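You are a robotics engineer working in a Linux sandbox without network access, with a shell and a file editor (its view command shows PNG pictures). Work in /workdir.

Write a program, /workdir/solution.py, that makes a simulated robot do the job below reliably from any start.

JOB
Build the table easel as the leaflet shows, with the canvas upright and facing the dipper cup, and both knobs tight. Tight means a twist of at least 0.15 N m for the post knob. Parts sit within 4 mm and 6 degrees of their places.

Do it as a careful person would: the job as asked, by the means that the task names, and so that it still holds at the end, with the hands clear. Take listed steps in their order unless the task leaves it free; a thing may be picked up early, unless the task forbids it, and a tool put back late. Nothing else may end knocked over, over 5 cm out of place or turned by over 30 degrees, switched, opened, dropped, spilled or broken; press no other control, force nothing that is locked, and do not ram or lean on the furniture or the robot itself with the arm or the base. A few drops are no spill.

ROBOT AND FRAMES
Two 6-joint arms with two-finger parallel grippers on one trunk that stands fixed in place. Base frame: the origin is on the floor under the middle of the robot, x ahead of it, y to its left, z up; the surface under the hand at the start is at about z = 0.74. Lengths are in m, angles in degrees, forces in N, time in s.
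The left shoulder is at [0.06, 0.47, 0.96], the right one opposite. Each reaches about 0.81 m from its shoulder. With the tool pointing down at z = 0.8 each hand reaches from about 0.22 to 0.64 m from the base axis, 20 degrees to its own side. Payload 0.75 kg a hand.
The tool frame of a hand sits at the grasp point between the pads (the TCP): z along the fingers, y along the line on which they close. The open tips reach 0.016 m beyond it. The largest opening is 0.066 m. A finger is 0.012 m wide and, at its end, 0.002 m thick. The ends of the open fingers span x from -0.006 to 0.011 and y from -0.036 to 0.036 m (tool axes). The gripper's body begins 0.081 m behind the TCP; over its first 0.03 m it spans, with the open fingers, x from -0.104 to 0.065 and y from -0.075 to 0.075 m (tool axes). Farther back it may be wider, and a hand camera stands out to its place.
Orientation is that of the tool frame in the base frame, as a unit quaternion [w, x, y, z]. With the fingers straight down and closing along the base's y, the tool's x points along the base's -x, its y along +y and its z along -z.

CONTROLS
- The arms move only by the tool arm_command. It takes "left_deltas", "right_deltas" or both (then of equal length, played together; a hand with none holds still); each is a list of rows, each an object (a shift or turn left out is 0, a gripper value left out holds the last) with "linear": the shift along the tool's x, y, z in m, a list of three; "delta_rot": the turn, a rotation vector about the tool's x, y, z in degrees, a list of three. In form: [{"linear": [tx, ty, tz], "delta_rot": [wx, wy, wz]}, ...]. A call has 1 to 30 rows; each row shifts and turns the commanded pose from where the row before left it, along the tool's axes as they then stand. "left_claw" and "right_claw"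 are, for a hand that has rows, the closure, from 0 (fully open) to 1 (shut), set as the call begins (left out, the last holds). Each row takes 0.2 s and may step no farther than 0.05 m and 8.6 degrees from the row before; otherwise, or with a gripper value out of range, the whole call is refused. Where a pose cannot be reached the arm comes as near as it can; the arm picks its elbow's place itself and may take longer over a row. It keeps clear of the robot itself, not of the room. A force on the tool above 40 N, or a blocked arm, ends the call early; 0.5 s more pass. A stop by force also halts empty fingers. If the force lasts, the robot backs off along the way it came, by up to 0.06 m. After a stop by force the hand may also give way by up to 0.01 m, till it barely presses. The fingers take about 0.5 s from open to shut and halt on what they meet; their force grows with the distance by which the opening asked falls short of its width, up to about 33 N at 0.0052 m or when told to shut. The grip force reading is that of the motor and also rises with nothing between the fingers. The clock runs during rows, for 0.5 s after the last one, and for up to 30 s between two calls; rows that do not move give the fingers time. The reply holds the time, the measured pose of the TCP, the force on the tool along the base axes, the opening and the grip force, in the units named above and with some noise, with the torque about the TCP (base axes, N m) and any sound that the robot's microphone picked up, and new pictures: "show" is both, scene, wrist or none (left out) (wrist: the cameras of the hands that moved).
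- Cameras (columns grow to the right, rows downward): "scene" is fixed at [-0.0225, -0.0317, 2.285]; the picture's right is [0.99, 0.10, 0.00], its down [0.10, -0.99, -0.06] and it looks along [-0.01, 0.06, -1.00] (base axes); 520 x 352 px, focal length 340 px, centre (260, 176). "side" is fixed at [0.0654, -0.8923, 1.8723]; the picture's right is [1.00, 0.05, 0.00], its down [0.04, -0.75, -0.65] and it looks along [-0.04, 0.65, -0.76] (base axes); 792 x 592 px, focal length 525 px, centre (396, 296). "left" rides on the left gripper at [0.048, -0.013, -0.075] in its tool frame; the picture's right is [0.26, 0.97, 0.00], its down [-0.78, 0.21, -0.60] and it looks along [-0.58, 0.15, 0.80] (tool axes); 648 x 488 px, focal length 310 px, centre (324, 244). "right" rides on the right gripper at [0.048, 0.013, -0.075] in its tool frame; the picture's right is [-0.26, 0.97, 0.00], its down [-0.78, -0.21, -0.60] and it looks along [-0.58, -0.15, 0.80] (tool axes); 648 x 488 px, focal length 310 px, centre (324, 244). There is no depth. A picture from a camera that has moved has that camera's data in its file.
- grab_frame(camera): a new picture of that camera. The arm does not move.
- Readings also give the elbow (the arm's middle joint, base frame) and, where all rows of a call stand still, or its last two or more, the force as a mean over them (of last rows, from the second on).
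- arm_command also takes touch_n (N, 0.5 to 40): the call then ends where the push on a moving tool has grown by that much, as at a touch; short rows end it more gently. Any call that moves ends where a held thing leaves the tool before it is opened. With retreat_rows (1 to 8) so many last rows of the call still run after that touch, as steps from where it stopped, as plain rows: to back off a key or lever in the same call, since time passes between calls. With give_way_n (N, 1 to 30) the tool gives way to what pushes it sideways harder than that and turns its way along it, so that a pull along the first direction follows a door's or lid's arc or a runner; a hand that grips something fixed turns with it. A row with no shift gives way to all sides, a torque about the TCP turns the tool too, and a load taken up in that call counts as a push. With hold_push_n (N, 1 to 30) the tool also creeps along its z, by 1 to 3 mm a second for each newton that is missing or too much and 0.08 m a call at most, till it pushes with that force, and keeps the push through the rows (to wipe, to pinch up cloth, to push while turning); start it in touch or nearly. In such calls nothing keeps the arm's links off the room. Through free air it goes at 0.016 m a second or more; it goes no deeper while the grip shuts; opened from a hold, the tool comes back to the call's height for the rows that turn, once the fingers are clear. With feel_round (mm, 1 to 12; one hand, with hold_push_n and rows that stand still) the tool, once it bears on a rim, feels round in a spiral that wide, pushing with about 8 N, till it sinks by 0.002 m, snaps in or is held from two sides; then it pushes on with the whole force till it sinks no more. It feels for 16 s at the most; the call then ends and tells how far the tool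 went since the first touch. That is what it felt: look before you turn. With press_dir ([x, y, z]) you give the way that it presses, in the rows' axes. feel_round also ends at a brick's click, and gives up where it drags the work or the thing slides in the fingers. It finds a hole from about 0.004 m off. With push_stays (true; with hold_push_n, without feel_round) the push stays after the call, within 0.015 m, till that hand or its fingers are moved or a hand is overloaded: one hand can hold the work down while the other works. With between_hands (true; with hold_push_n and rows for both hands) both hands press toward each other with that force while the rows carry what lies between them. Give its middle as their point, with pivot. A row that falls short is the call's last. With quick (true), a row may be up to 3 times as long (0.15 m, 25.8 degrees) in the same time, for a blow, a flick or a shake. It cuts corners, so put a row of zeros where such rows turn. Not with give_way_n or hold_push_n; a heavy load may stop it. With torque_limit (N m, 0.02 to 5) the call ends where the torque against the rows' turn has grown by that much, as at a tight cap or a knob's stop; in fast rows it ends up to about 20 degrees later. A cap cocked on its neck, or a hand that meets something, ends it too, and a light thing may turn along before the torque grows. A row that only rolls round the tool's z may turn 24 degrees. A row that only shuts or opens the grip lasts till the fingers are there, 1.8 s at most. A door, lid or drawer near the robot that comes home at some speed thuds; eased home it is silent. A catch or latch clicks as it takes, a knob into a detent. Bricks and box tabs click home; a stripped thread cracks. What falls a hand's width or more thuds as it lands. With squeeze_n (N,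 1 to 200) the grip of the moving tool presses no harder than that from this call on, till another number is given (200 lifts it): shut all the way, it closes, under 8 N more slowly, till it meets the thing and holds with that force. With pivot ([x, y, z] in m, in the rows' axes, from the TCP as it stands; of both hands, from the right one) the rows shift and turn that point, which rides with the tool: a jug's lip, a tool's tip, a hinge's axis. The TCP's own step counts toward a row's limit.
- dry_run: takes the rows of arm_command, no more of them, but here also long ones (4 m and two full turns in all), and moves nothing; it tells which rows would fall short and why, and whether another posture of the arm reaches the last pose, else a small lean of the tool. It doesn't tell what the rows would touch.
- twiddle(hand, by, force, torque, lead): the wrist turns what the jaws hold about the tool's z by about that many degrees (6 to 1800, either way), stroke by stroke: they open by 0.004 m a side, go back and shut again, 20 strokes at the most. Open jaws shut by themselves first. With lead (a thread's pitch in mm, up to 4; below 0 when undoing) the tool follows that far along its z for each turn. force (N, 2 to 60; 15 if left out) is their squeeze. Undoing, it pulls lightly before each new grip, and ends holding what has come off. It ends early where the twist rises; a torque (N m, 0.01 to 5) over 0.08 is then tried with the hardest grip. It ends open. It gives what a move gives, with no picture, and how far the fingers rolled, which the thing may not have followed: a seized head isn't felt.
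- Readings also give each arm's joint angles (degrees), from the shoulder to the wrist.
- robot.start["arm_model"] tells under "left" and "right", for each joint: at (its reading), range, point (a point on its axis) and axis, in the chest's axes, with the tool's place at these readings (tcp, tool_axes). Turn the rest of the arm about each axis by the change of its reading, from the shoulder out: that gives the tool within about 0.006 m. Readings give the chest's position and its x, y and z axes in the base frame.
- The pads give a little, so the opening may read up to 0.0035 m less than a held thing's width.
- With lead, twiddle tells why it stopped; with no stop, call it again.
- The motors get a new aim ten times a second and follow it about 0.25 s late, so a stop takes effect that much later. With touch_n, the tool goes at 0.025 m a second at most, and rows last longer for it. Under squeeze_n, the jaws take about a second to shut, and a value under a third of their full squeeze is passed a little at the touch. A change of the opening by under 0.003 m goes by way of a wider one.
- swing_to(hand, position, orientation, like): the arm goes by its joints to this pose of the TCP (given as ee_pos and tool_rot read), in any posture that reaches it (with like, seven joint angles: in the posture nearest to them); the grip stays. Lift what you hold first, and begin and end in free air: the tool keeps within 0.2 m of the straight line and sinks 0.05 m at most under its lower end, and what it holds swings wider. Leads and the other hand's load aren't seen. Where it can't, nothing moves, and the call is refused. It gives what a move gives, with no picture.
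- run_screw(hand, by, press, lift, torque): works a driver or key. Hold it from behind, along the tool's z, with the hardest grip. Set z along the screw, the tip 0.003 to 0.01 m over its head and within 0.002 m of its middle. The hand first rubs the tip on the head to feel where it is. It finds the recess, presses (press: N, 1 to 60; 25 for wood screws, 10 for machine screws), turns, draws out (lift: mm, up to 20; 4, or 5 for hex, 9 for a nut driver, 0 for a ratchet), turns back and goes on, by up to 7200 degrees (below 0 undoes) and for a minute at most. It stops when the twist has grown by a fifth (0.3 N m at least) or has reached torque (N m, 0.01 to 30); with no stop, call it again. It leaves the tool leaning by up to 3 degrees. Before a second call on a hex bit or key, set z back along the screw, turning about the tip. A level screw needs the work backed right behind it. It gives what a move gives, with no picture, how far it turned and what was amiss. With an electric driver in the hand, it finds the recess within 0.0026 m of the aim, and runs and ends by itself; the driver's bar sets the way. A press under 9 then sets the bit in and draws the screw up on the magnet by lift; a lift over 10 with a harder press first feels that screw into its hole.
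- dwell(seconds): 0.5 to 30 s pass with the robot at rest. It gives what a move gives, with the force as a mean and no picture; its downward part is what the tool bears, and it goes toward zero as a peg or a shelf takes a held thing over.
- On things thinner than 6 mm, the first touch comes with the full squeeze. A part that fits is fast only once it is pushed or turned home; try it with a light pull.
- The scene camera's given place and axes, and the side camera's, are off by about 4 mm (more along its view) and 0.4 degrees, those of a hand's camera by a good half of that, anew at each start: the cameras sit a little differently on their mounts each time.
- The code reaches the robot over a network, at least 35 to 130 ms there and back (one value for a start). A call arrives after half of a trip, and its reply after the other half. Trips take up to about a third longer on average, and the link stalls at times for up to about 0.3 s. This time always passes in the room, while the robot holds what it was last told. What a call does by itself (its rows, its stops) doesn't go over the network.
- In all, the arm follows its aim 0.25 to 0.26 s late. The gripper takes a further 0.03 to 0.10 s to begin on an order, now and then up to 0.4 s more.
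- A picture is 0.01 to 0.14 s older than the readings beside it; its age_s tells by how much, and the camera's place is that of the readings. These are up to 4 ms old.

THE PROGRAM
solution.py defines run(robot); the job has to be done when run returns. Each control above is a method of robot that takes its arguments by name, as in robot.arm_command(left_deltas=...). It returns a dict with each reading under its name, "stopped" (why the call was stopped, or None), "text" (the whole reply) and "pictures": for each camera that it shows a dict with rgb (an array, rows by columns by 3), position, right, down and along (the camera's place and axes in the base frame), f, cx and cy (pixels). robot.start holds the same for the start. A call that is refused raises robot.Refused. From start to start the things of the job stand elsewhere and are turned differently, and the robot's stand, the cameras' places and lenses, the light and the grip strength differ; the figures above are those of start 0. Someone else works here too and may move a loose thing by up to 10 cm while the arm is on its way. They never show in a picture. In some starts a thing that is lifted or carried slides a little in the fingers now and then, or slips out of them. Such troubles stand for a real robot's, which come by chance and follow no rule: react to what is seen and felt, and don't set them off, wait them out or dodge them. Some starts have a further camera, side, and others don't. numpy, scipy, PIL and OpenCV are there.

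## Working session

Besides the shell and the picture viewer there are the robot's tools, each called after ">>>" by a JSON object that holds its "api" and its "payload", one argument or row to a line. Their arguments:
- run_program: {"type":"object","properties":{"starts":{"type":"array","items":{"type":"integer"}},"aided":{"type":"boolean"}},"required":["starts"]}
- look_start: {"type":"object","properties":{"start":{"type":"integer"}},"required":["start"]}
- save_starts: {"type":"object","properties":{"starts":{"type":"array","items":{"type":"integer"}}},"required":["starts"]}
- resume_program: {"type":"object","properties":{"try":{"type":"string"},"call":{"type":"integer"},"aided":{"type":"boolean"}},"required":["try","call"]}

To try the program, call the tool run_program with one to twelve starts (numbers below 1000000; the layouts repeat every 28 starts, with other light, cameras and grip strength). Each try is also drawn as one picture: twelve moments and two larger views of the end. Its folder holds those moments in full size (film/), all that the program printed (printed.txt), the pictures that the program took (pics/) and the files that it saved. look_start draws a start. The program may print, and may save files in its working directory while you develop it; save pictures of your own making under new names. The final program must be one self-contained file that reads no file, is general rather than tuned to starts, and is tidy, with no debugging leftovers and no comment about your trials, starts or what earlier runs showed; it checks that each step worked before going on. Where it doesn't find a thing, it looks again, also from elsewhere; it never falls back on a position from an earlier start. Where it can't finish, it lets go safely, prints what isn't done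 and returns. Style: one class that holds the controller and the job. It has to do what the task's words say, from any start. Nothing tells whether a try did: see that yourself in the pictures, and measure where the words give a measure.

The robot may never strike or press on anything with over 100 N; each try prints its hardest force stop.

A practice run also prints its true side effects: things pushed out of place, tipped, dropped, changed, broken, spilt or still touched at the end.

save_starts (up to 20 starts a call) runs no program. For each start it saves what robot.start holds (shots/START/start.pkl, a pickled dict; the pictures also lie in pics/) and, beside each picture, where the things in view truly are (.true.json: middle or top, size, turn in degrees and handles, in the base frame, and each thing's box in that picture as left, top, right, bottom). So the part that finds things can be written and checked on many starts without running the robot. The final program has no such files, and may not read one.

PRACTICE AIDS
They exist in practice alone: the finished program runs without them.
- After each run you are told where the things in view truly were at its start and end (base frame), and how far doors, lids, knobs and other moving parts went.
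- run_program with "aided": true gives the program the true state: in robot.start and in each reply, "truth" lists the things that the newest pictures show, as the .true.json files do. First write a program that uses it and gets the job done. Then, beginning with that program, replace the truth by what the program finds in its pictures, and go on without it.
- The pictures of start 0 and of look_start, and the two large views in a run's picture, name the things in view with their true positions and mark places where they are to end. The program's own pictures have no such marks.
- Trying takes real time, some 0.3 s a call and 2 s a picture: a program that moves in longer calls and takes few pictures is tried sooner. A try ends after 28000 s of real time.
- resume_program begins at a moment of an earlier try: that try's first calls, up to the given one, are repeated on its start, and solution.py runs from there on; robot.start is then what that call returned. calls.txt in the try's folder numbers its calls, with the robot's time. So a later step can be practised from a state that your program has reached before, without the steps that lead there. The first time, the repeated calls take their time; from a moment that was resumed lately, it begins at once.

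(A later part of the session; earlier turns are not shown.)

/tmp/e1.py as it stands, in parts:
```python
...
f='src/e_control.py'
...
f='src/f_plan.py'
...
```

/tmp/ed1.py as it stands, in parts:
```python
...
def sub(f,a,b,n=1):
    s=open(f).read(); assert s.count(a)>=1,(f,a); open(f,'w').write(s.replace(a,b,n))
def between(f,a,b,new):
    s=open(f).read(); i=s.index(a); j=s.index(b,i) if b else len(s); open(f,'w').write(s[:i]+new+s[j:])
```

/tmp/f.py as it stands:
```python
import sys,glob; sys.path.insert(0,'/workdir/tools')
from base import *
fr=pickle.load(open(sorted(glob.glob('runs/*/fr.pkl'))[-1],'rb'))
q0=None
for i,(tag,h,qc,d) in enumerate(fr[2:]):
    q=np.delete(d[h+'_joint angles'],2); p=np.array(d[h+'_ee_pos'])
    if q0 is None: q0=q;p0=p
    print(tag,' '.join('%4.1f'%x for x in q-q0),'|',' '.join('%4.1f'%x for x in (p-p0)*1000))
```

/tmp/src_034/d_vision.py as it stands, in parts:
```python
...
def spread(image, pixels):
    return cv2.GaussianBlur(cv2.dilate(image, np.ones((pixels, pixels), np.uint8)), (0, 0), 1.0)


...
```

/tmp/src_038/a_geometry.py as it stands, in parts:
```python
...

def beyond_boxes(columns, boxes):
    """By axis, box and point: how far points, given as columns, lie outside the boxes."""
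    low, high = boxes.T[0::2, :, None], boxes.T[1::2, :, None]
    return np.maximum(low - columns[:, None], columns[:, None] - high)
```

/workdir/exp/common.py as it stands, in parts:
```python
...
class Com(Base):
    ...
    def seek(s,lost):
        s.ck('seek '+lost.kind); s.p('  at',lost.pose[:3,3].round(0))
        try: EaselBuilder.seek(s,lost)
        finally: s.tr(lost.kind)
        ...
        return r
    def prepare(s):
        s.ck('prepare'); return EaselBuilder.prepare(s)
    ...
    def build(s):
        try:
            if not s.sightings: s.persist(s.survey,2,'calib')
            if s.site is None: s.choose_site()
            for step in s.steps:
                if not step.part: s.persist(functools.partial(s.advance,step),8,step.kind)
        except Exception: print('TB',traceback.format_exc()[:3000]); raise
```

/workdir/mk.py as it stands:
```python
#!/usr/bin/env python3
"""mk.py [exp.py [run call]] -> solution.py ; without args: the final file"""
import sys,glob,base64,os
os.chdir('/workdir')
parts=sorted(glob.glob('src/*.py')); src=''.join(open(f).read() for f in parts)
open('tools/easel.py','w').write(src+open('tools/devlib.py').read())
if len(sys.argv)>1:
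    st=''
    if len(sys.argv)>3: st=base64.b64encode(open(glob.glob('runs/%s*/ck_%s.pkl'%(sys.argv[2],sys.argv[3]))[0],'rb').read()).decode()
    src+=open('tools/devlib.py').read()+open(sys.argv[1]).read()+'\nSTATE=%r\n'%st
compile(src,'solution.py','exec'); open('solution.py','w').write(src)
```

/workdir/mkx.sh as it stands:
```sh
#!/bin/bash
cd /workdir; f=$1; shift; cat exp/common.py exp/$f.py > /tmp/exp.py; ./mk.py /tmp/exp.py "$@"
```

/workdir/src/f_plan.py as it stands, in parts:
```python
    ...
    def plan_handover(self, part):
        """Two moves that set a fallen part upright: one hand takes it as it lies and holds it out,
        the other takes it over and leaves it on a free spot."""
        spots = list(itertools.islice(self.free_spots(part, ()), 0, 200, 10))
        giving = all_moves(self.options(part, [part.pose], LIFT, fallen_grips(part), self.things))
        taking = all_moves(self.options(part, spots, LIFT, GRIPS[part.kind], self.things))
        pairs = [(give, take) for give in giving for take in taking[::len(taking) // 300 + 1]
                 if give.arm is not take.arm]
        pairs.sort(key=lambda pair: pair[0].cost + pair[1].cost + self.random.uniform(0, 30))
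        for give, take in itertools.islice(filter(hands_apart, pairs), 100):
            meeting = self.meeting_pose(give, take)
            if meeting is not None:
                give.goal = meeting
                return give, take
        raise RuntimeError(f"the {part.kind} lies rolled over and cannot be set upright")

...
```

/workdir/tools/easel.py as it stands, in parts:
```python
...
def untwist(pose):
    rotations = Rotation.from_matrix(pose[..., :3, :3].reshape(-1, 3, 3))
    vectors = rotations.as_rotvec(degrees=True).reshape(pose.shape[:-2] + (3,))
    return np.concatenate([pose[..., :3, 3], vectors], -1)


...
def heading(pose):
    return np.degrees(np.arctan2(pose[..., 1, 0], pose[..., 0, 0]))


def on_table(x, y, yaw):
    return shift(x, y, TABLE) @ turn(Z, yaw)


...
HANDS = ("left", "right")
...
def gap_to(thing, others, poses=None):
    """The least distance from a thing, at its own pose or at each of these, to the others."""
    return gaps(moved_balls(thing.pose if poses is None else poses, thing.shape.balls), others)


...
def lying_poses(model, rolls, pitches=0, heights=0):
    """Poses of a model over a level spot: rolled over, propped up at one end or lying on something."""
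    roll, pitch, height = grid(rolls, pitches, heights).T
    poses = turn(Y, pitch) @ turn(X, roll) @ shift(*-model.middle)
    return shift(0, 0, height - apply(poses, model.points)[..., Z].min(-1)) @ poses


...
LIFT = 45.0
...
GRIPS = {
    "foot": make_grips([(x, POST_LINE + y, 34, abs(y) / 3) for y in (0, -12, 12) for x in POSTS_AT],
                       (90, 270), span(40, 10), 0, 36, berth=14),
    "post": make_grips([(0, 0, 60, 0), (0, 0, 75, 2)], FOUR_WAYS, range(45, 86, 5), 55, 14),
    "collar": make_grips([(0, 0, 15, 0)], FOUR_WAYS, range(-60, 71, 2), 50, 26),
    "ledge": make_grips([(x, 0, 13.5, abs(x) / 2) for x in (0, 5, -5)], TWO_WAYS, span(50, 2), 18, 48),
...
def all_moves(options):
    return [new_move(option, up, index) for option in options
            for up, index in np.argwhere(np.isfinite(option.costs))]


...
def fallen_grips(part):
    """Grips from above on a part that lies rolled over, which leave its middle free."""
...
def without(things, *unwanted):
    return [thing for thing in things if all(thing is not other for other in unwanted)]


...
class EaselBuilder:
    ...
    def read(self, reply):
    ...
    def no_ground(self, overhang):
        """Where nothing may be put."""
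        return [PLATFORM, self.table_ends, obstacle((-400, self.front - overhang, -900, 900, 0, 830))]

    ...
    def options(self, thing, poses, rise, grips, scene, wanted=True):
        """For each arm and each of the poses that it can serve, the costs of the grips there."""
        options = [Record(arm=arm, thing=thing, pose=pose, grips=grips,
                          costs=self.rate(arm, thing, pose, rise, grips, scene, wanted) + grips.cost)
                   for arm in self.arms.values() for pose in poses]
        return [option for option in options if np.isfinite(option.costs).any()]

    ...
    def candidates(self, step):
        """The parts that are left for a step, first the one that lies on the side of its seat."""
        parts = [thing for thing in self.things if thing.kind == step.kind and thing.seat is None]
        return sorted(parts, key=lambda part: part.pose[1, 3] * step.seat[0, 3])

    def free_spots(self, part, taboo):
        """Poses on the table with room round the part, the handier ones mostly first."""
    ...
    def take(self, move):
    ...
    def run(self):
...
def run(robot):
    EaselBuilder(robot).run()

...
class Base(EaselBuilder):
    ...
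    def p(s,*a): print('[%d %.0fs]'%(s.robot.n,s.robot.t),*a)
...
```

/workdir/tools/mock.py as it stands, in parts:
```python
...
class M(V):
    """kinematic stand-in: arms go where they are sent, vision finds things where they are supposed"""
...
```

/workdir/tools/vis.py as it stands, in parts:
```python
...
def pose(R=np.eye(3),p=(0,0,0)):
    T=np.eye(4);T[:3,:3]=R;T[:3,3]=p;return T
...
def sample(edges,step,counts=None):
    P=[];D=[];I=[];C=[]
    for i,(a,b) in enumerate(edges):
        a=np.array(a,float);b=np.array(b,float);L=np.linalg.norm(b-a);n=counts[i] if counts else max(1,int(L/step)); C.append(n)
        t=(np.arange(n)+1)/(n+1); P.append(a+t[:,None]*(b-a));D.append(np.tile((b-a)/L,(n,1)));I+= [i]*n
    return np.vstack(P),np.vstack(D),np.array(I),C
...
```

```bash
cd /workdir && cat > /tmp/h1.py <<'EOF'
from mock import *
import resource
class H(M):
    def advance(s,step):
        if step.kind==s.drop[0] and not getattr(s,'dropped',0):
            s.dropped=1; part=s.candidates(step)[0]
            rng=np.random.default_rng(s.k+s.drop[1])
            lying,=lying_poses(part.shape,s.drop[1])
            for _ in range(1000):
                P=on_table(*(part.pose[:2,3]*.6+s.site[:2,3]*.4+rng.normal(0,40,2)),rng.uniform(0,360))@lying
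                if gap_to(part,without(s.things,part)+s.no_ground(0),P)>6: break
            part.pose=P; s.notes.append('at %.0f %.0f %.0f'%(*P[:2,3],heading(P)))
            return False
        r=M.advance(s,step)
        if r and step.kind==s.drop[0]: raise StopIteration
        return r
    def plan_handover(s,part):
        t=time.process_time(); g,k=M.plan_handover(s,part)
        s.notes.append('hand %s cost %.0f/%.0f z %.0f x %.0f %.1fs'%(g.arm.hand,g.cost,k.cost,g.goal[2,3],g.grip[0,3],time.process_time()-t)); return g,k
    def build(s):
        try: M.build(s)
        except StopIteration: pass
def go(k,drop):
    t=time.time(); c=H(k); c.drop=drop
    try: c.build(); r='ok'
    except Exception as e: r='FAIL %r %s %s'%(e,[s.kind for s in c.steps if not s.part][:1],[f.name for f in traceback.extract_tb(e.__traceback__)][2:])
    print(k,drop,r,c.robot.n,' '.join(dict.fromkeys(c.notes)),'cpu %.0f rss %d'%(time.time()-t,resource.getrusage(0).ru_maxrss/1024),flush=True)
for k in map(int,sys.argv[1:]):
    for drop in (('ledge',90),('ledge',180),('clamp',90),('clamp',180),('rail',90)): go(k,drop)
EOF
(timeout 560 ./py /tmp/h1.py 0 2 4 > /tmp/h1a.txt 2>&1 &) ; timeout 560 ./py /tmp/h1.py 1 3 5; cat /tmp/h1a.txt
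```

```text
1 ('ledge', 90) FAIL RuntimeError('the ledge lies rolled over and cannot be set upright') ['ledge'] ['build', 'persist', 'set_upright', 'plan_handover', 'plan_handover'] 269 at 373 272 -65 cpu 22 rss 119
1 ('ledge', 180) FAIL RuntimeError('the ledge lies rolled over and cannot be set upright') ['ledge'] ['build', 'persist', 'set_upright', 'plan_handover', 'plan_handover'] 269 at 353 313 131 cpu 25 rss 121
1 ('clamp', 90) FAIL RuntimeError('the clamp lies rolled over and cannot be set upright') ['clamp'] ['build', 'persist', 'set_upright', 'plan_handover', 'plan_handover'] 332 at 441 -76 95 cpu 33 rss 121
1 ('clamp', 180) ok 402 at 453 -208 -84 hand right cost 20/17 z 903 x 57 1.5s cpu 36 rss 121
1 ('rail', 90) ok 433 at 300 -164 143 hand right cost 20/20 z 968 x -57 2.3s cpu 43 rss 121
3 ('ledge', 90) ok 353 at 333 222 -85 hand left cost 6/30 z 982 x 57 3.9s cpu 36 rss 121
3 ('ledge', 180) ok 352 at 379 218 124 hand left cost 20/30 z 915 x 57 4.0s cpu 39 rss 121
3 ('clamp', 90) ok 381 at 362 -239 -39 hand right cost 12/15 z 911 x 63 1.0s cpu 32 rss 121
3 ('clamp', 180) ok 386 at 358 -218 -39 hand right cost 20/15 z 972 x 57 1.0s cpu 27 rss 121
3 ('rail', 90) ok 424 at 471 -119 70 hand right cost 22/15 z 950 x -77 1.1s cpu 30 rss 121
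5 ('ledge', 90) FAIL RuntimeError('the ledge lies rolled over and cannot be set upright') ['ledge'] ['build', 'persist', 'set_upright', 'plan_handover', 'plan_handover'] 239 at 398 216 81 cpu 18 rss 121
5 ('ledge', 180) ok 333 at 472 234 130 hand left cost 20/31 z 937 x -63 4.7s cpu 35 rss 121
5 ('clamp', 90) ok 372 at 320 -194 172 hand right cost 12/17 z 949 x -63 1.6s cpu 26 rss 121
5 ('clamp', 180) ok 374 at 323 -216 -106 hand right cost 22/18 z 907 x 77 1.2s cpu 26 rss 122
5 ('rail', 90) ok 406 at 321 -202 131 hand right cost 20/27 z 953 x -63 1.3s cpu 33 rss 122
0 ('ledge', 90) ok 361 at 495 138 -173 hand left cost 10/24 z 870 x -56 3.9s cpu 34 rss 122
0 ('ledge', 180) ok 393 at 440 248 -51 hand left cost 20/23 z 919 x 63 6.6s cpu 42 rss 122
0 ('clamp', 90) ok 418 at 331 -237 151 hand right cost 39/18 z 973 x 83 1.5s cpu 35 rss 122
0 ('clamp', 180) ok 413 at 425 -192 153 hand right cost 20/17 z 934 x -63 1.7s cpu 38 rss 122
0 ('rail', 90) ok 445 at 419 -145 -173 hand right cost 20/19 z 895 x -63 1.6s cpu 40 rss 122
2 ('ledge', 90) FAIL RuntimeError('the ledge lies rolled over and cannot be set upright') ['ledge'] ['build', 'persist', 'set_upright', 'plan_handover', 'plan_handover'] 202 at 258 194 126 cpu 21 rss 122
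2 ('ledge', 180) FAIL RuntimeError('the ledge lies rolled over and cannot be set upright') ['ledge'] ['build', 'persist', 'set_upright', 'plan_handover', 'plan_handover'] 202 at 338 284 171 cpu 21 rss 122
2 ('clamp', 90) ok 333 at 396 -199 -131 hand right cost 12/18 z 940 x 57 1.0s cpu 29 rss 122
2 ('clamp', 180) ok 332 at 442 -220 105 hand right cost 20/22 z 952 x 57 1.6s cpu 23 rss 122
2 ('rail', 90) ok 361 at 347 -133 -2 hand right cost 20/15 z 959 x 63 1.4s cpu 24 rss 122
4 ('ledge', 90) ok 344 at 529 214 -100 hand left cost 6/37 z 932 x -57 2.9s cpu 36 rss 159
4 ('ledge', 180) ok 342 at 559 214 54 hand left cost 22/27 z 933 x -83 3.0s cpu 35 rss 159
4 ('clamp', 90) ok 395 at 270 -254 -69 hand right cost 17/19 z 966 x 56 1.7s cpu 34 rss 159
4 ('clamp', 180) ok 394 at 290 -249 77 hand right cost 22/18 z 948 x -63 1.7s cpu 29 rss 159
```

```bash
cd /workdir && cat > /tmp/h2.py <<'EOF'
exec(open('/tmp/h1.py').read().split('def go')[0])
class H2(H):
    def plan_handover(s,part):
        spots = list(itertools.islice(s.free_spots(part, ()), 0, 200, 10))
        giving = all_moves(s.options(part, [part.pose], LIFT, fallen_grips(part), s.things))
        taking = all_moves(s.options(part, spots, LIFT, GRIPS[part.kind], s.things))
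        print('giving',[(h,sum(m.arm.hand==h for m in giving)) for h in HANDS],'taking',[(h,sum(m.arm.hand==h for m in taking)) for h in HANDS])
        print('near',[(t.kind,round(float(gap_to(part,[t])))) for t in without(s.things,part) if gap_to(part,[t])<39])
        print(sorted({(round(m.grip[0,3]),round(float(np.degrees(np.arcsin(m.grip[0,2]))))) for m in giving}))
        pairs = [(give, take) for give in giving for take in taking[::len(taking) // 300 + 1] if give.arm is not take.arm]
        print('pairs',len(pairs),'apart',sum(map(hands_apart,pairs[::7]))*7)
        raise StopIteration
for k,drop in ((1,('ledge',90)),(1,('ledge',180)),(1,('clamp',90)),(5,('ledge',90)),(2,('ledge',90)),(2,('ledge',180))):
    c=H2(k); c.drop=drop; print(k,drop); c.build()
EOF
./py /tmp/h2.py
```

```text
1 ('ledge', 90)
giving [('left', 95), ('right', 0)] taking [('left', 5507), ('right', 0)]
near []
[(-86, 30), (-86, 40), (-85, 20), (-84, 10), (-83, 0), (-82, -10), (-82, 40), (-81, -20), (-80, -30), (-80, 30), (-79, 20), (-78, -40), (-78, 10), (-77, 0), (-76, -10), (-75, -20), (-74, -30), (-66, 30), (-66, 40), (-65, 20), (-64, 10), (-63, 0), (-62, -10), (-62, 40), (-61, -20), (-60, -30), (-60, 30), (-59, 20), (-58, -40), (-58, 10), (-57, 0), (-56, -10), (-55, -20), (-54, -30), (54, 30), (55, 20), (56, 10), (57, 0), (58, -10), (58, 40), (59, -20), (60, -30), (60, 30), (61, 20), (62, -40), (62, 10), (63, 0), (64, -10), (65, -20), (66, -40), (66, -30), (74, 30), (75, 20), (76, 10), (77, 0), (78, -10), (78, 40), (79, -20), (80, -30), (80, 30), (81, 20), (82, -40), (82, 10), (83, 0), (84, -10), (85, -20), (86, -30)]
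pairs 0 apart 0
1 ('ledge', 180)
giving [('left', 44), ('right', 0)] taking [('left', 5770), ('right', 0)]
near [('holder', 28)]
[(-86, 30), (-86, 40), (-85, 20), (-84, 10), (-83, 0), (-82, -10), (-78, -40), (-77, 0), (-76, -10), (-74, -40), (-66, 30), (-66, 40), (-65, 20), (-64, 10), (-63, 0), (-62, -10), (-58, -40), (-58, 10), (-57, 0), (-56, -10), (-54, -40), (54, 30), (54, 40), (55, 20), (56, 10), (57, 0), (60, -30), (61, 20), (62, 10), (63, 0), (74, 30), (74, 40), (75, 20), (76, 10), (77, 0), (80, -30), (81, 20), (82, 10), (83, 0)]
pairs 0 apart 0
1 ('clamp', 90)
giving [('left', 0), ('right', 0)] taking [('left', 260), ('right', 204)]
near [('foot', 17), ('rest', 6)]
[]
pairs 0 apart 0
5 ('ledge', 90)
giving [('left', 79), ('right', 0)] taking [('left', 6313), ('right', 0)]
near [('foot', 6), ('post', 36), ('collar', 28), ('cup', 28)]
[(-80, -30), (-78, -40), (-77, 0), (-76, -10), (-75, -20), (-74, -30), (-61, -20), (-60, -30), (-58, -40), (-58, 10), (-57, 0), (-56, -10), (-55, -20), (-54, -30), (54, 30), (55, 20), (56, 10), (57, 0), (58, -10), (58, 40), (59, -20), (60, -30), (60, 30), (61, 20), (62, -40), (62, 10), (63, 0), (64, -10), (65, -20), (66, -40), (66, -30), (74, 30), (75, 20), (76, 10), (77, 0), (78, -10), (78, 40), (79, -20), (80, -30), (80, 30), (81, 20), (82, -40), (82, 10), (83, 0), (84, -10), (85, -20), (86, -40), (86, -30)]
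pairs 0 apart 0
2 ('ledge', 90)
giving [('left', 6), ('right', 0)] taking [('left', 5241), ('right', 0)]
near [('foot', 7), ('collar', 36), ('cup', 9)]
[(54, 30), (55, 20), (56, 10), (57, 0), (74, 30), (75, 20)]
pairs 0 apart 0
2 ('ledge', 180)
giving [('left', 49), ('right', 0)] taking [('left', 5995), ('right', 0)]
near []
[(-86, 30), (-86, 40), (-85, 20), (-84, 10), (-83, 0), (-82, -10), (-81, -20), (-79, 20), (-78, -40), (-78, 10), (-77, 0), (-76, -10), (-74, -40), (-66, 30), (-66, 40), (-65, 20), (-64, 10), (-63, 0), (-62, -10), (-59, 20), (-58, -40), (-58, 10), (-57, 0), (-56, -10), (-54, -40), (54, 30), (54, 40), (55, 20), (56, 10), (57, 0), (60, 30), (61, 20), (62, 10), (63, 0), (74, 30), (74, 40), (75, 20), (76, 10), (77, 0), (78, 40), (80, 30), (81, 20), (82, 10), (83, 0)]
pairs 0 apart 0
```

```bash
cd /workdir && cat /tmp/ed1.py | head -20; python3 - <<'EOF'
exec(open('/tmp/ed1.py').read())
sub('src/f_plan.py',"spots = list(itertools.islice(self.free_spots(part, ()), 0, 200, 10))","spots = list(itertools.islice(self.free_spots(part, ()), 0, 1200, 40))")
EOF
./mk.py; sed -i 's/for drop in ((.ledge.,90),.*): go/for drop in eval(os.environ["D"]): go/' /tmp/h1.py; export D="(('ledge',90),('ledge',180))"; (timeout 560 ./py /tmp/h1.py 2 6 7 > /tmp/h1a.txt 2>&1 &) ; timeout 560 ./py /tmp/h1.py 1 5 8; sleep 10; cat /tmp/h1a.txt
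```

```text
import re
def sub(f,a,b,n=1):
    s=open(f).read(); assert s.count(a)>=1,(f,a); open(f,'w').write(s.replace(a,b,n))
def between(f,a,b,new):
    s=open(f).read(); i=s.index(a); j=s.index(b,i) if b else len(s); open(f,'w').write(s[:i]+new+s[j:])
1 ('ledge', 90) FAIL RuntimeError('the ledge lies rolled over and cannot be set upright') ['ledge'] ['build', 'persist', 'set_upright', 'plan_handover', 'plan_handover'] 269 at 373 272 -65 cpu 24 rss 122
1 ('ledge', 180) ok 345 at 353 313 131 hand left cost 21/20 z 997 x 57 2.5s cpu 32 rss 122
5 ('ledge', 90) ok 310 at 398 216 81 hand left cost 10/19 z 902 x -58 7.2s cpu 28 rss 122
5 ('ledge', 180) FAIL RuntimeError('the ledge lies rolled over and cannot be set upright') ['ledge'] ['build', 'persist', 'set_upright', 'plan_handover', 'plan_handover'] 239 at 472 234 130 cpu 24 rss 122
8 ('ledge', 90) ok 345 at 490 191 100 hand left cost 7/26 z 957 x -63 1.6s cpu 33 rss 122
8 ('ledge', 180) ok 345 at 422 232 54 hand left cost 20/35 z 981 x 57 1.6s cpu 34 rss 122
2 ('ledge', 90) FAIL RuntimeError('the ledge lies rolled over and cannot be set upright') ['ledge'] ['build', 'persist', 'set_upright', 'plan_handover', 'plan_handover'] 202 at 258 194 126 cpu 22 rss 122
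2 ('ledge', 180) ok 302 at 338 284 171 hand left cost 21/32 z 926 x 57 6.3s cpu 38 rss 122
6 ('ledge', 90) ok 359 at 339 219 -69 hand left cost 10/18 z 990 x 56 2.9s cpu 42 rss 122
6 ('ledge', 180) ok 366 at 376 280 -101 hand left cost 20/17 z 942 x -63 3.3s cpu 46 rss 122
7 ('ledge', 90) ok 303 at 456 -103 20 hand right cost 11/15 z 895 x 62 2.3s cpu 28 rss 157
```

```bash
cd /workdir && cat /tmp/h1a.txt | tail -1; sed -i 's/0, 200, 10/0, 1200, 40/; s/print(sorted.*//; s/^for k,drop in .*/for k,drop in ((1,("ledge",90)),(5,("ledge",180)),(2,("ledge",90)),(8,("ledge",90))):/' /tmp/h2.py; ./py /tmp/h2.py
```

```text
7 ('ledge', 90) ok 303 at 456 -103 20 hand right cost 11/15 z 895 x 62 2.3s cpu 28 rss 157
1 ('ledge', 90)
giving [('left', 95), ('right', 0)] taking [('left', 3006), ('right', 0)]
near []
pairs 0 apart 0
5 ('ledge', 180)
giving [('left', 66), ('right', 0)] taking [('left', 10362), ('right', 0)]
near []
pairs 0 apart 0
2 ('ledge', 90)
giving [('left', 6), ('right', 0)] taking [('left', 4760), ('right', 28)]
near [('foot', 7), ('collar', 36), ('cup', 9)]
pairs 12 apart 0
8 ('ledge', 90)
giving [('left', 30), ('right', 0)] taking [('left', 119), ('right', 348)]
near [('holder', 7)]
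pairs 5220 apart 1848
```

```bash
cd /workdir && python3 - <<'EOF'
exec(open('/tmp/ed1.py').read())
between('src/f_plan.py',"        spots = list(itertools.islice(self.free_spots(part, ()), 0, 1200, 40))","        pairs.sort(",'''        spots = sample(self.free_spots(part, ()), 80)
        giving = all_moves(self.options(part, [part.pose], LIFT, fallen_grips(part), self.things))
        taking = all_moves(self.options(part, spots, LIFT, GRIPS[part.kind], self.things))
        pairs = [pair for arm in self.arms.values() for pair in itertools.product(
            (move for move in giving if move.arm is arm),
            sample((move for move in taking if move.arm is not arm), 300))]
''')
sub('src/a_geometry.py','def beyond_boxes(','''def sample(items, count):
    """At most so many of the items, evenly spread."""
    items = list(items)
    return items[::len(items) // count + 1]


def beyond_boxes(''')
EOF
./mk.py; export D="(('ledge',90),('ledge',180))"; (timeout 560 ./py /tmp/h1.py 2 9 10 > /tmp/h1a.txt 2>&1 &) ; timeout 560 ./py /tmp/h1.py 1 5 11; sleep 20; cat /tmp/h1a.txt
```

```text
1 ('ledge', 90) ok 348 at 373 272 -65 hand left cost 6/19 z 976 x -57 15.1s cpu 44 rss 122
1 ('ledge', 180) ok 341 at 353 313 131 hand left cost 20/19 z 965 x -63 10.7s cpu 34 rss 123
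5 ('ledge', 90) ok 313 at 398 216 81 hand left cost 6/18 z 1002 x 57 15.3s cpu 38 rss 126
5 ('ledge', 180) ok 314 at 472 234 130 hand left cost 20/17 z 888 x -63 15.3s cpu 40 rss 128
11 ('ledge', 90) ok 309 at 371 200 -10 hand left cost 8/15 z 1003 x -77 12.4s cpu 48 rss 165
11 ('ledge', 180) ok 314 at 299 165 -178 hand left cost 19/17 z 926 x 63 15.4s cpu 59 rss 165
2 ('ledge', 90) ok 276 at 258 194 126 hand left cost 10/19 z 986 x 56 12.4s cpu 41 rss 123
2 ('ledge', 180) ok 274 at 338 284 171 hand left cost 21/16 z 927 x 63 12.9s cpu 36 rss 126
9 ('ledge', 90) ok 388 at 379 169 -176 hand left cost 6/29 z 927 x -63 6.6s cpu 41 rss 126
9 ('ledge', 180) ok 412 at 411 176 -166 hand left cost 20/26 z 937 x -63 5.9s cpu 42 rss 126
10 ('ledge', 90) ok 371 at 323 184 -144 hand left cost 6/28 z 924 x 57 9.3s cpu 43 rss 126
10 ('ledge', 180) ok 368 at 322 210 57 hand left cost 19/27 z 933 x -57 11.0s cpu 42 rss 127
```

```bash
cd /workdir && cat > exp/seek.py <<'EOF'
class Dev(Com):
    def main(s):
        s.seek(s.candidates(next(step for step in s.steps if not step.part))[0]); s.run()
EOF
python3 - <<'EOF'
exec(open('/tmp/ed1.py').read())
sub('/workdir/exp/common.py',"print('TB',traceback.format_exc()[:3000])","print('TB',traceback.format_exc()[:600],traceback.format_exc()[-600:])")
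sub('/workdir/exp/common.py',"    def prepare(s):","""    def plan_handover(s,part):
        g,k=EaselBuilder.plan_handover(s,part); s.p('HANDOVER',g.arm.hand,'%.0f %.0f'%(g.cost,k.cost),untwist(g.goal).round(0),k.goal[:2,3]); return g,k
    def prepare(s):""")
EOF
./mkx.sh seek 038_start62 570
```

```text
(no output)
```

>>> {"api": "resume_program", "payload": {
  "try": "038_start62",
  "call": 570,
  "aided": true
}}

```text
start 62: the program ran to its end; ended at 1124 s after 116 calls; force stops 0; side effects: none; picture: runs/039_start62/film.png
truly, at the start (base frame, m): easel foot middle [0.498, -0.05, 0.759], turned -90.0 degrees; easel post middle [0.492, 0.242, 0.851], turned -67.0 degrees; square collar middle [0.33, -0.076, 0.753], turned -130.0 degrees; easel post middle [0.519, 0.177, 0.851], turned -67.0 degrees; square collar middle [0.643, -0.025, 0.753], turned 1.0 degrees; grooved ledge middle [0.348, 0.261, 0.748], turned 78.0 degrees; landscape canvas middle [0.613, -0.334, 0.791], turned -54.0 degrees; clamp bar middle [0.444, -0.314, 0.748], turned -99.0 degrees; head rail middle [0.33, -0.235, 0.746], turned 88.0 degrees; dipper cup middle [0.38, 0.086, 0.754], turned -92.0 degrees; post knob middle [0.522, -0.432, 0.748], turned 133.0 degrees; post knob middle [0.58, -0.231, 0.748], turned -120.0 degrees; post holder middle [0.505, 0.21, 0.753], turned -67.0 degrees; canvas rest middle [0.613, -0.334, 0.748], turned -54.0 degrees
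truly, at the end (base frame, m): 
Looking again: the rail found no way in.
Traceback (most recent call last):
Stopped: the foot was not found again.
Not done: rail, knob, knob, cup.
```

```bash
cd /workdir; cut -c1-200 runs/039_start62/log.txt | grep -v "^ *\[\? *[-0-9. ]*,"
```

```text
[570 946s] CK seek rail cpu 2
[570 946s]   at [ 391. -207.  902.]
[570 946s] CK withdraw cpu 2
[583 961s] find rail [ 500. -118.  740.] 118 m 0.10 s 0.51/168 err 141/50 
[583 961s] find rail [ 391. -198.  752.] -12 m 0.59 s 0.82/236 err 9/0 roll 90 pitch 0
    truth head rail [0.387, -0.203, 0.752] 168.0 90 [0.74, 0.764] 
[583 961s] HANDOVER right 20 15 [303. 191. 944.  90.  33. 150.] [350. 300.]
[583 961s] take rail right cost 20 tilt -0 [ 391. -198.  752.] final
[587 975s]   locate rail [ 0.1  0.8 -0.2 -0.3] sup 0.84/41 err 10/0
[590 980s]   settled in 1 [-0.3  0.1 -0.9]
[591 982s]   grip 11.4 19.8 [-0.4  0.1 -1.2  0.1  0.3  0.1]
[597 995s] take rail left cost 15 tilt 15 [295. 193. 943.] final
[602 1001s]   locate rail [-2.8 -9.6 -0.9  7.9] sup 0.95/53 err 6/0
[605 1008s]   settled in 1 [0.2 0.4 0. ]
[606 1010s]   grip 23.1 20.1 [-1.3  8.4 -6.   7.2  2.2  2.9]
[621 1031s]   locate rail [-2.7 -1.4 -0.4  0.4] sup 0.90/44 err 2/0
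[621 1031s] CK step rail rss 155 cpu 14
[621 1031s] take rail left cost 25 tilt 40 [349. 303. 740.] final
[626 1040s]   locate rail [ 5.1  0.6 -0.5 -0.2] sup 0.83/41 err 5/0
[631 1051s]   settled in 3 [ 0.7 -0.6  0.2]
[632 1053s]   grip 23.1 19.5 [ 1.  -0.6  0.2 -0.1 -0.   0. ]
[643 1067s]   NOFOOT 0.0 0.0 0.0 0.0 0.0 0.0 | foot 0.00/0 post 0.45/49 post 0.02/14 clamp 0.26/50 rail 0.70/72 
[643 1067s]   NOFOOT 0.0 0.0 0.0 0.0 0.0 0.0 | foot 0.00/0 post 0.48/49 post 0.07/14 clamp 0.23/53 rail 0.70/72 
[643 1067s]   hold [ 0.3  0.2  0.8  0.2  0.2 -0. ] 2
[656 1085s]   locate rail [-1.4  0.5 -0.3  0.5] sup 0.83/41 err 6/0
Looking again: the rail found no way in.
[656 1085s] CK seek foot cpu 18
[656 1085s]   at [366. -21. 740.]
[661 1092s] find foot [0. 0. 0.] 0 m 0.00 s 0.00/0 err 826/92 
[686 1124s] find foot [370. -24. 740.] -92 m 0.13 s 0.57/451 err 3/0 
    truth easel foot [0.367, -0.023, 0.759] -92.0 0 [0.74, 0.778] 
TB Traceback (most recent call last):
  File "solution.py", line 1945, in persist
    if action():
       ~~~~~~^^
  File "solution.py", line 2157, in advance
    s.ck('step %s rss %d'%(step.kind,resource.getrusage(0).ru_maxrss/1024)); return EaselBuilder.advance(s,step)
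                                                                                    ~~~~~~~~~~~~~~~~~~~~^^^^^^^^
  File "solution.py", line 1990, in advance
    self.mount(step, move)
    ~~~~~~~~~~^^^^^^^^^^^^
  File "solution.py", line 1821, in mount
    raise LookupError(f"the {part.kind} found no way in", self.foot)
LookupErr r exception occurred:

Traceback (most recent call last):
  File "solution.py", line 2168, in build
    if not step.part: s.persist(functools.partial(s.advance,step),8,step.kind)
                      ~~~~~~~~~^^^^^^^^^^^^^^^^^^^^^^^^^^^^^^^^^^^^^^^^^^^^^^^
  File "solution.py", line 1950, in persist
    self.seek(lost)
    ~~~~~~~~~^^^^^^
  File "solution.py", line 2118, in seek
    try: EaselBuilder.seek(s,lost)
         ~~~~~~~~~~~~~~~~~^^^^^^^^
  File "solution.py", line 1388, in seek
    raise RuntimeError(f"the {lost.kind} was not found again")
RuntimeError: the foot was not found again

Stopped: the foot was not found again.
[686 1124s] CK withdraw cpu 27
Not done: rail, knob, knob, cup.
[686 1124s] CK end cpu 27
real 304 s cpu 27
```

View /workdir/runs/039_start62/film.png

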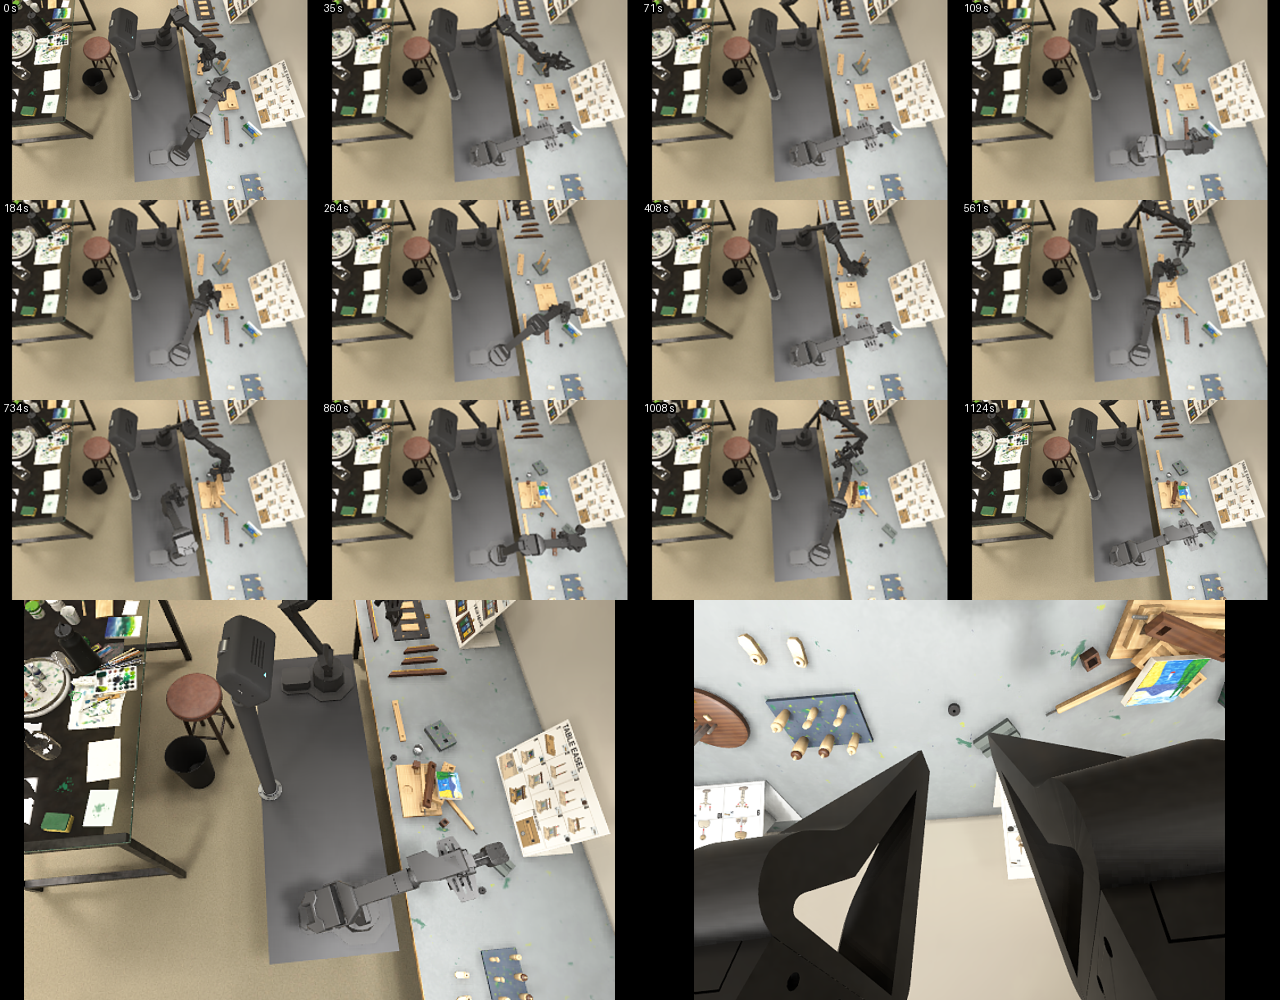

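View /workdir/runs/038_start83/film.png

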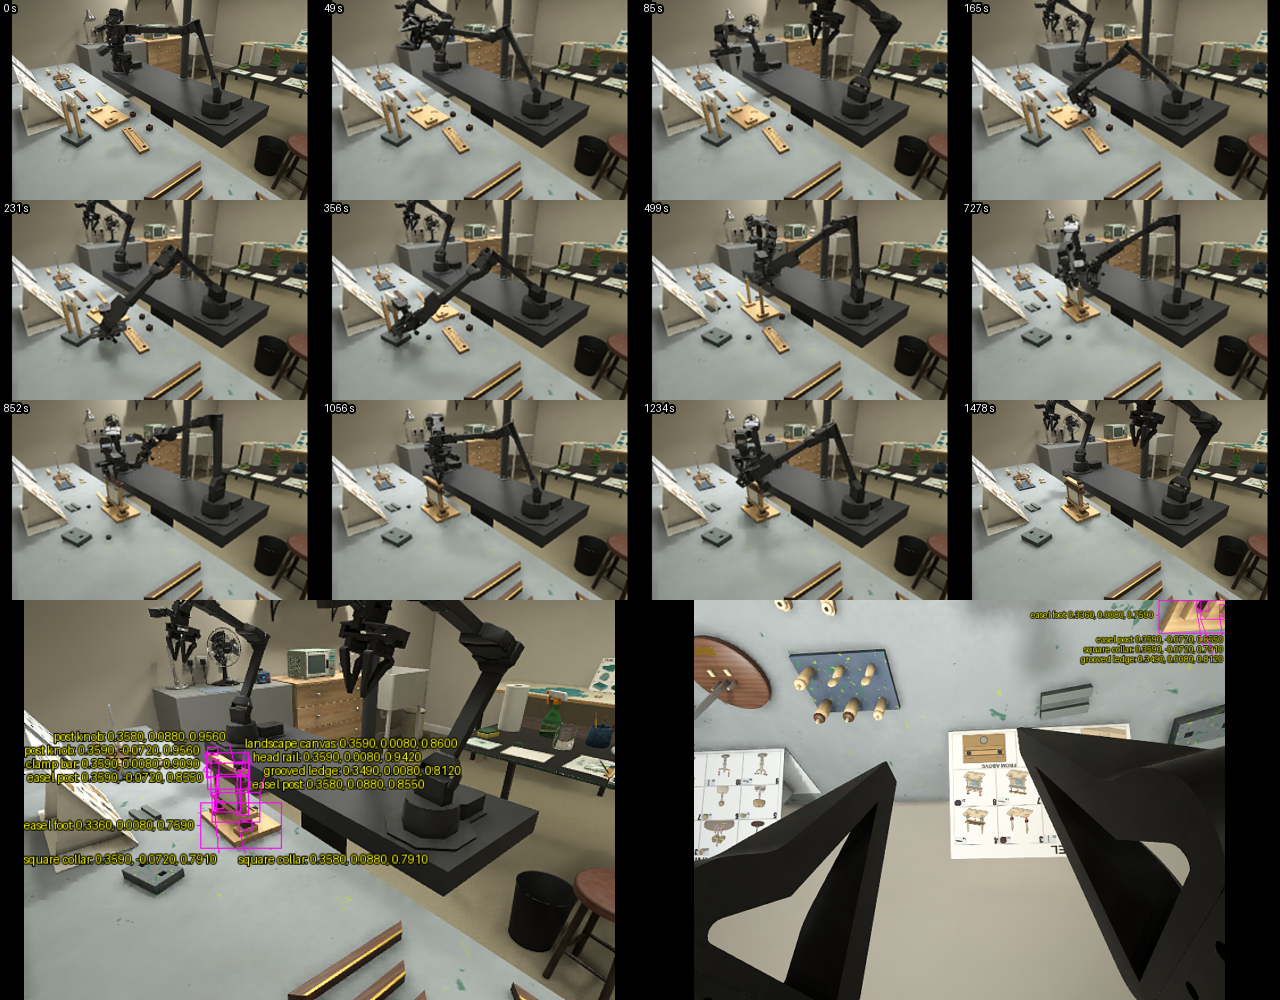

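View /workdir/start0/pics/000_side.png

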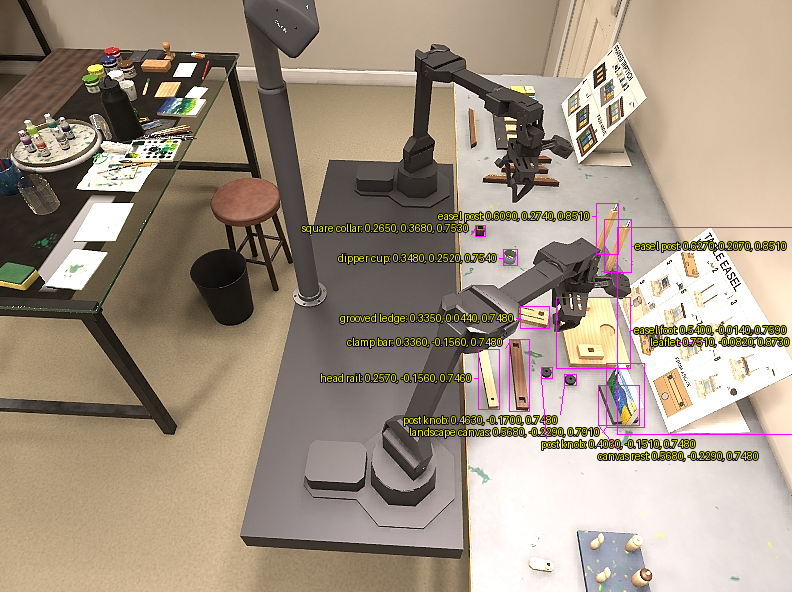

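```bash
cd /workdir && grep -n "locate clamp" runs/038_start83/log.txt runs/038_start82/log.txt runs/038_start81/log.txt | head; python3 - <<'EOF'
import cv2,numpy as np
im=cv2.imread('/workdir/start0/pics/000_side.png')[320:430,470:560]
cv2.imwrite('/workdir/view/a.png',cv2.resize(im,None,fx=6,fy=6,interpolation=cv2.INTER_CUBIC))
EOF
```

```text
runs/038_start83/log.txt:215:[446 789s]   locate clamp [ 1.  -2.5  0.   0.3] sup 0.92/49 err 4/0
runs/038_start82/log.txt:200:[430 736s]   locate clamp [-0.5  0.8 -0.1 -0.2] sup 0.88/46 err 5/0
runs/038_start81/log.txt:223:[523 900s]   locate clamp [-0.9 -1.3 -0.1  0.1] sup 0.89/44 err 1/1
```

View /workdir/view/a.png

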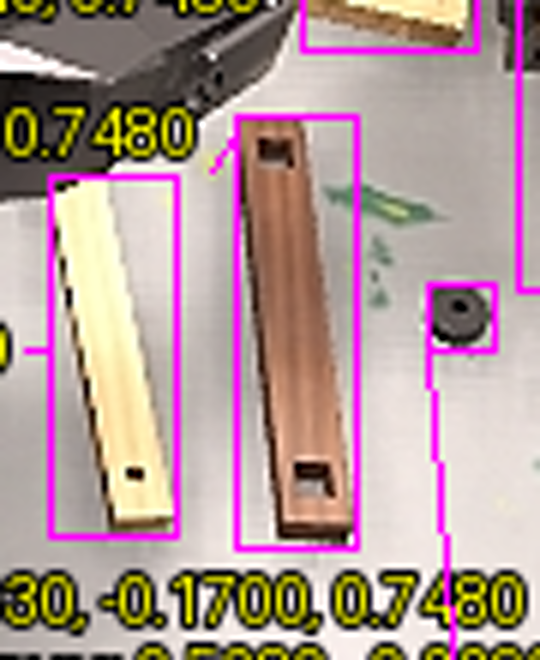

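```bash
cd /workdir && rm -rf /tmp/src_040 && cp -r src /tmp/src_040 && ./mkx.sh full; df -h /workdir | tail -1; pgrep -a python | head
```

```text
/dev/vda        252G  4.8G   77G   6% /
```

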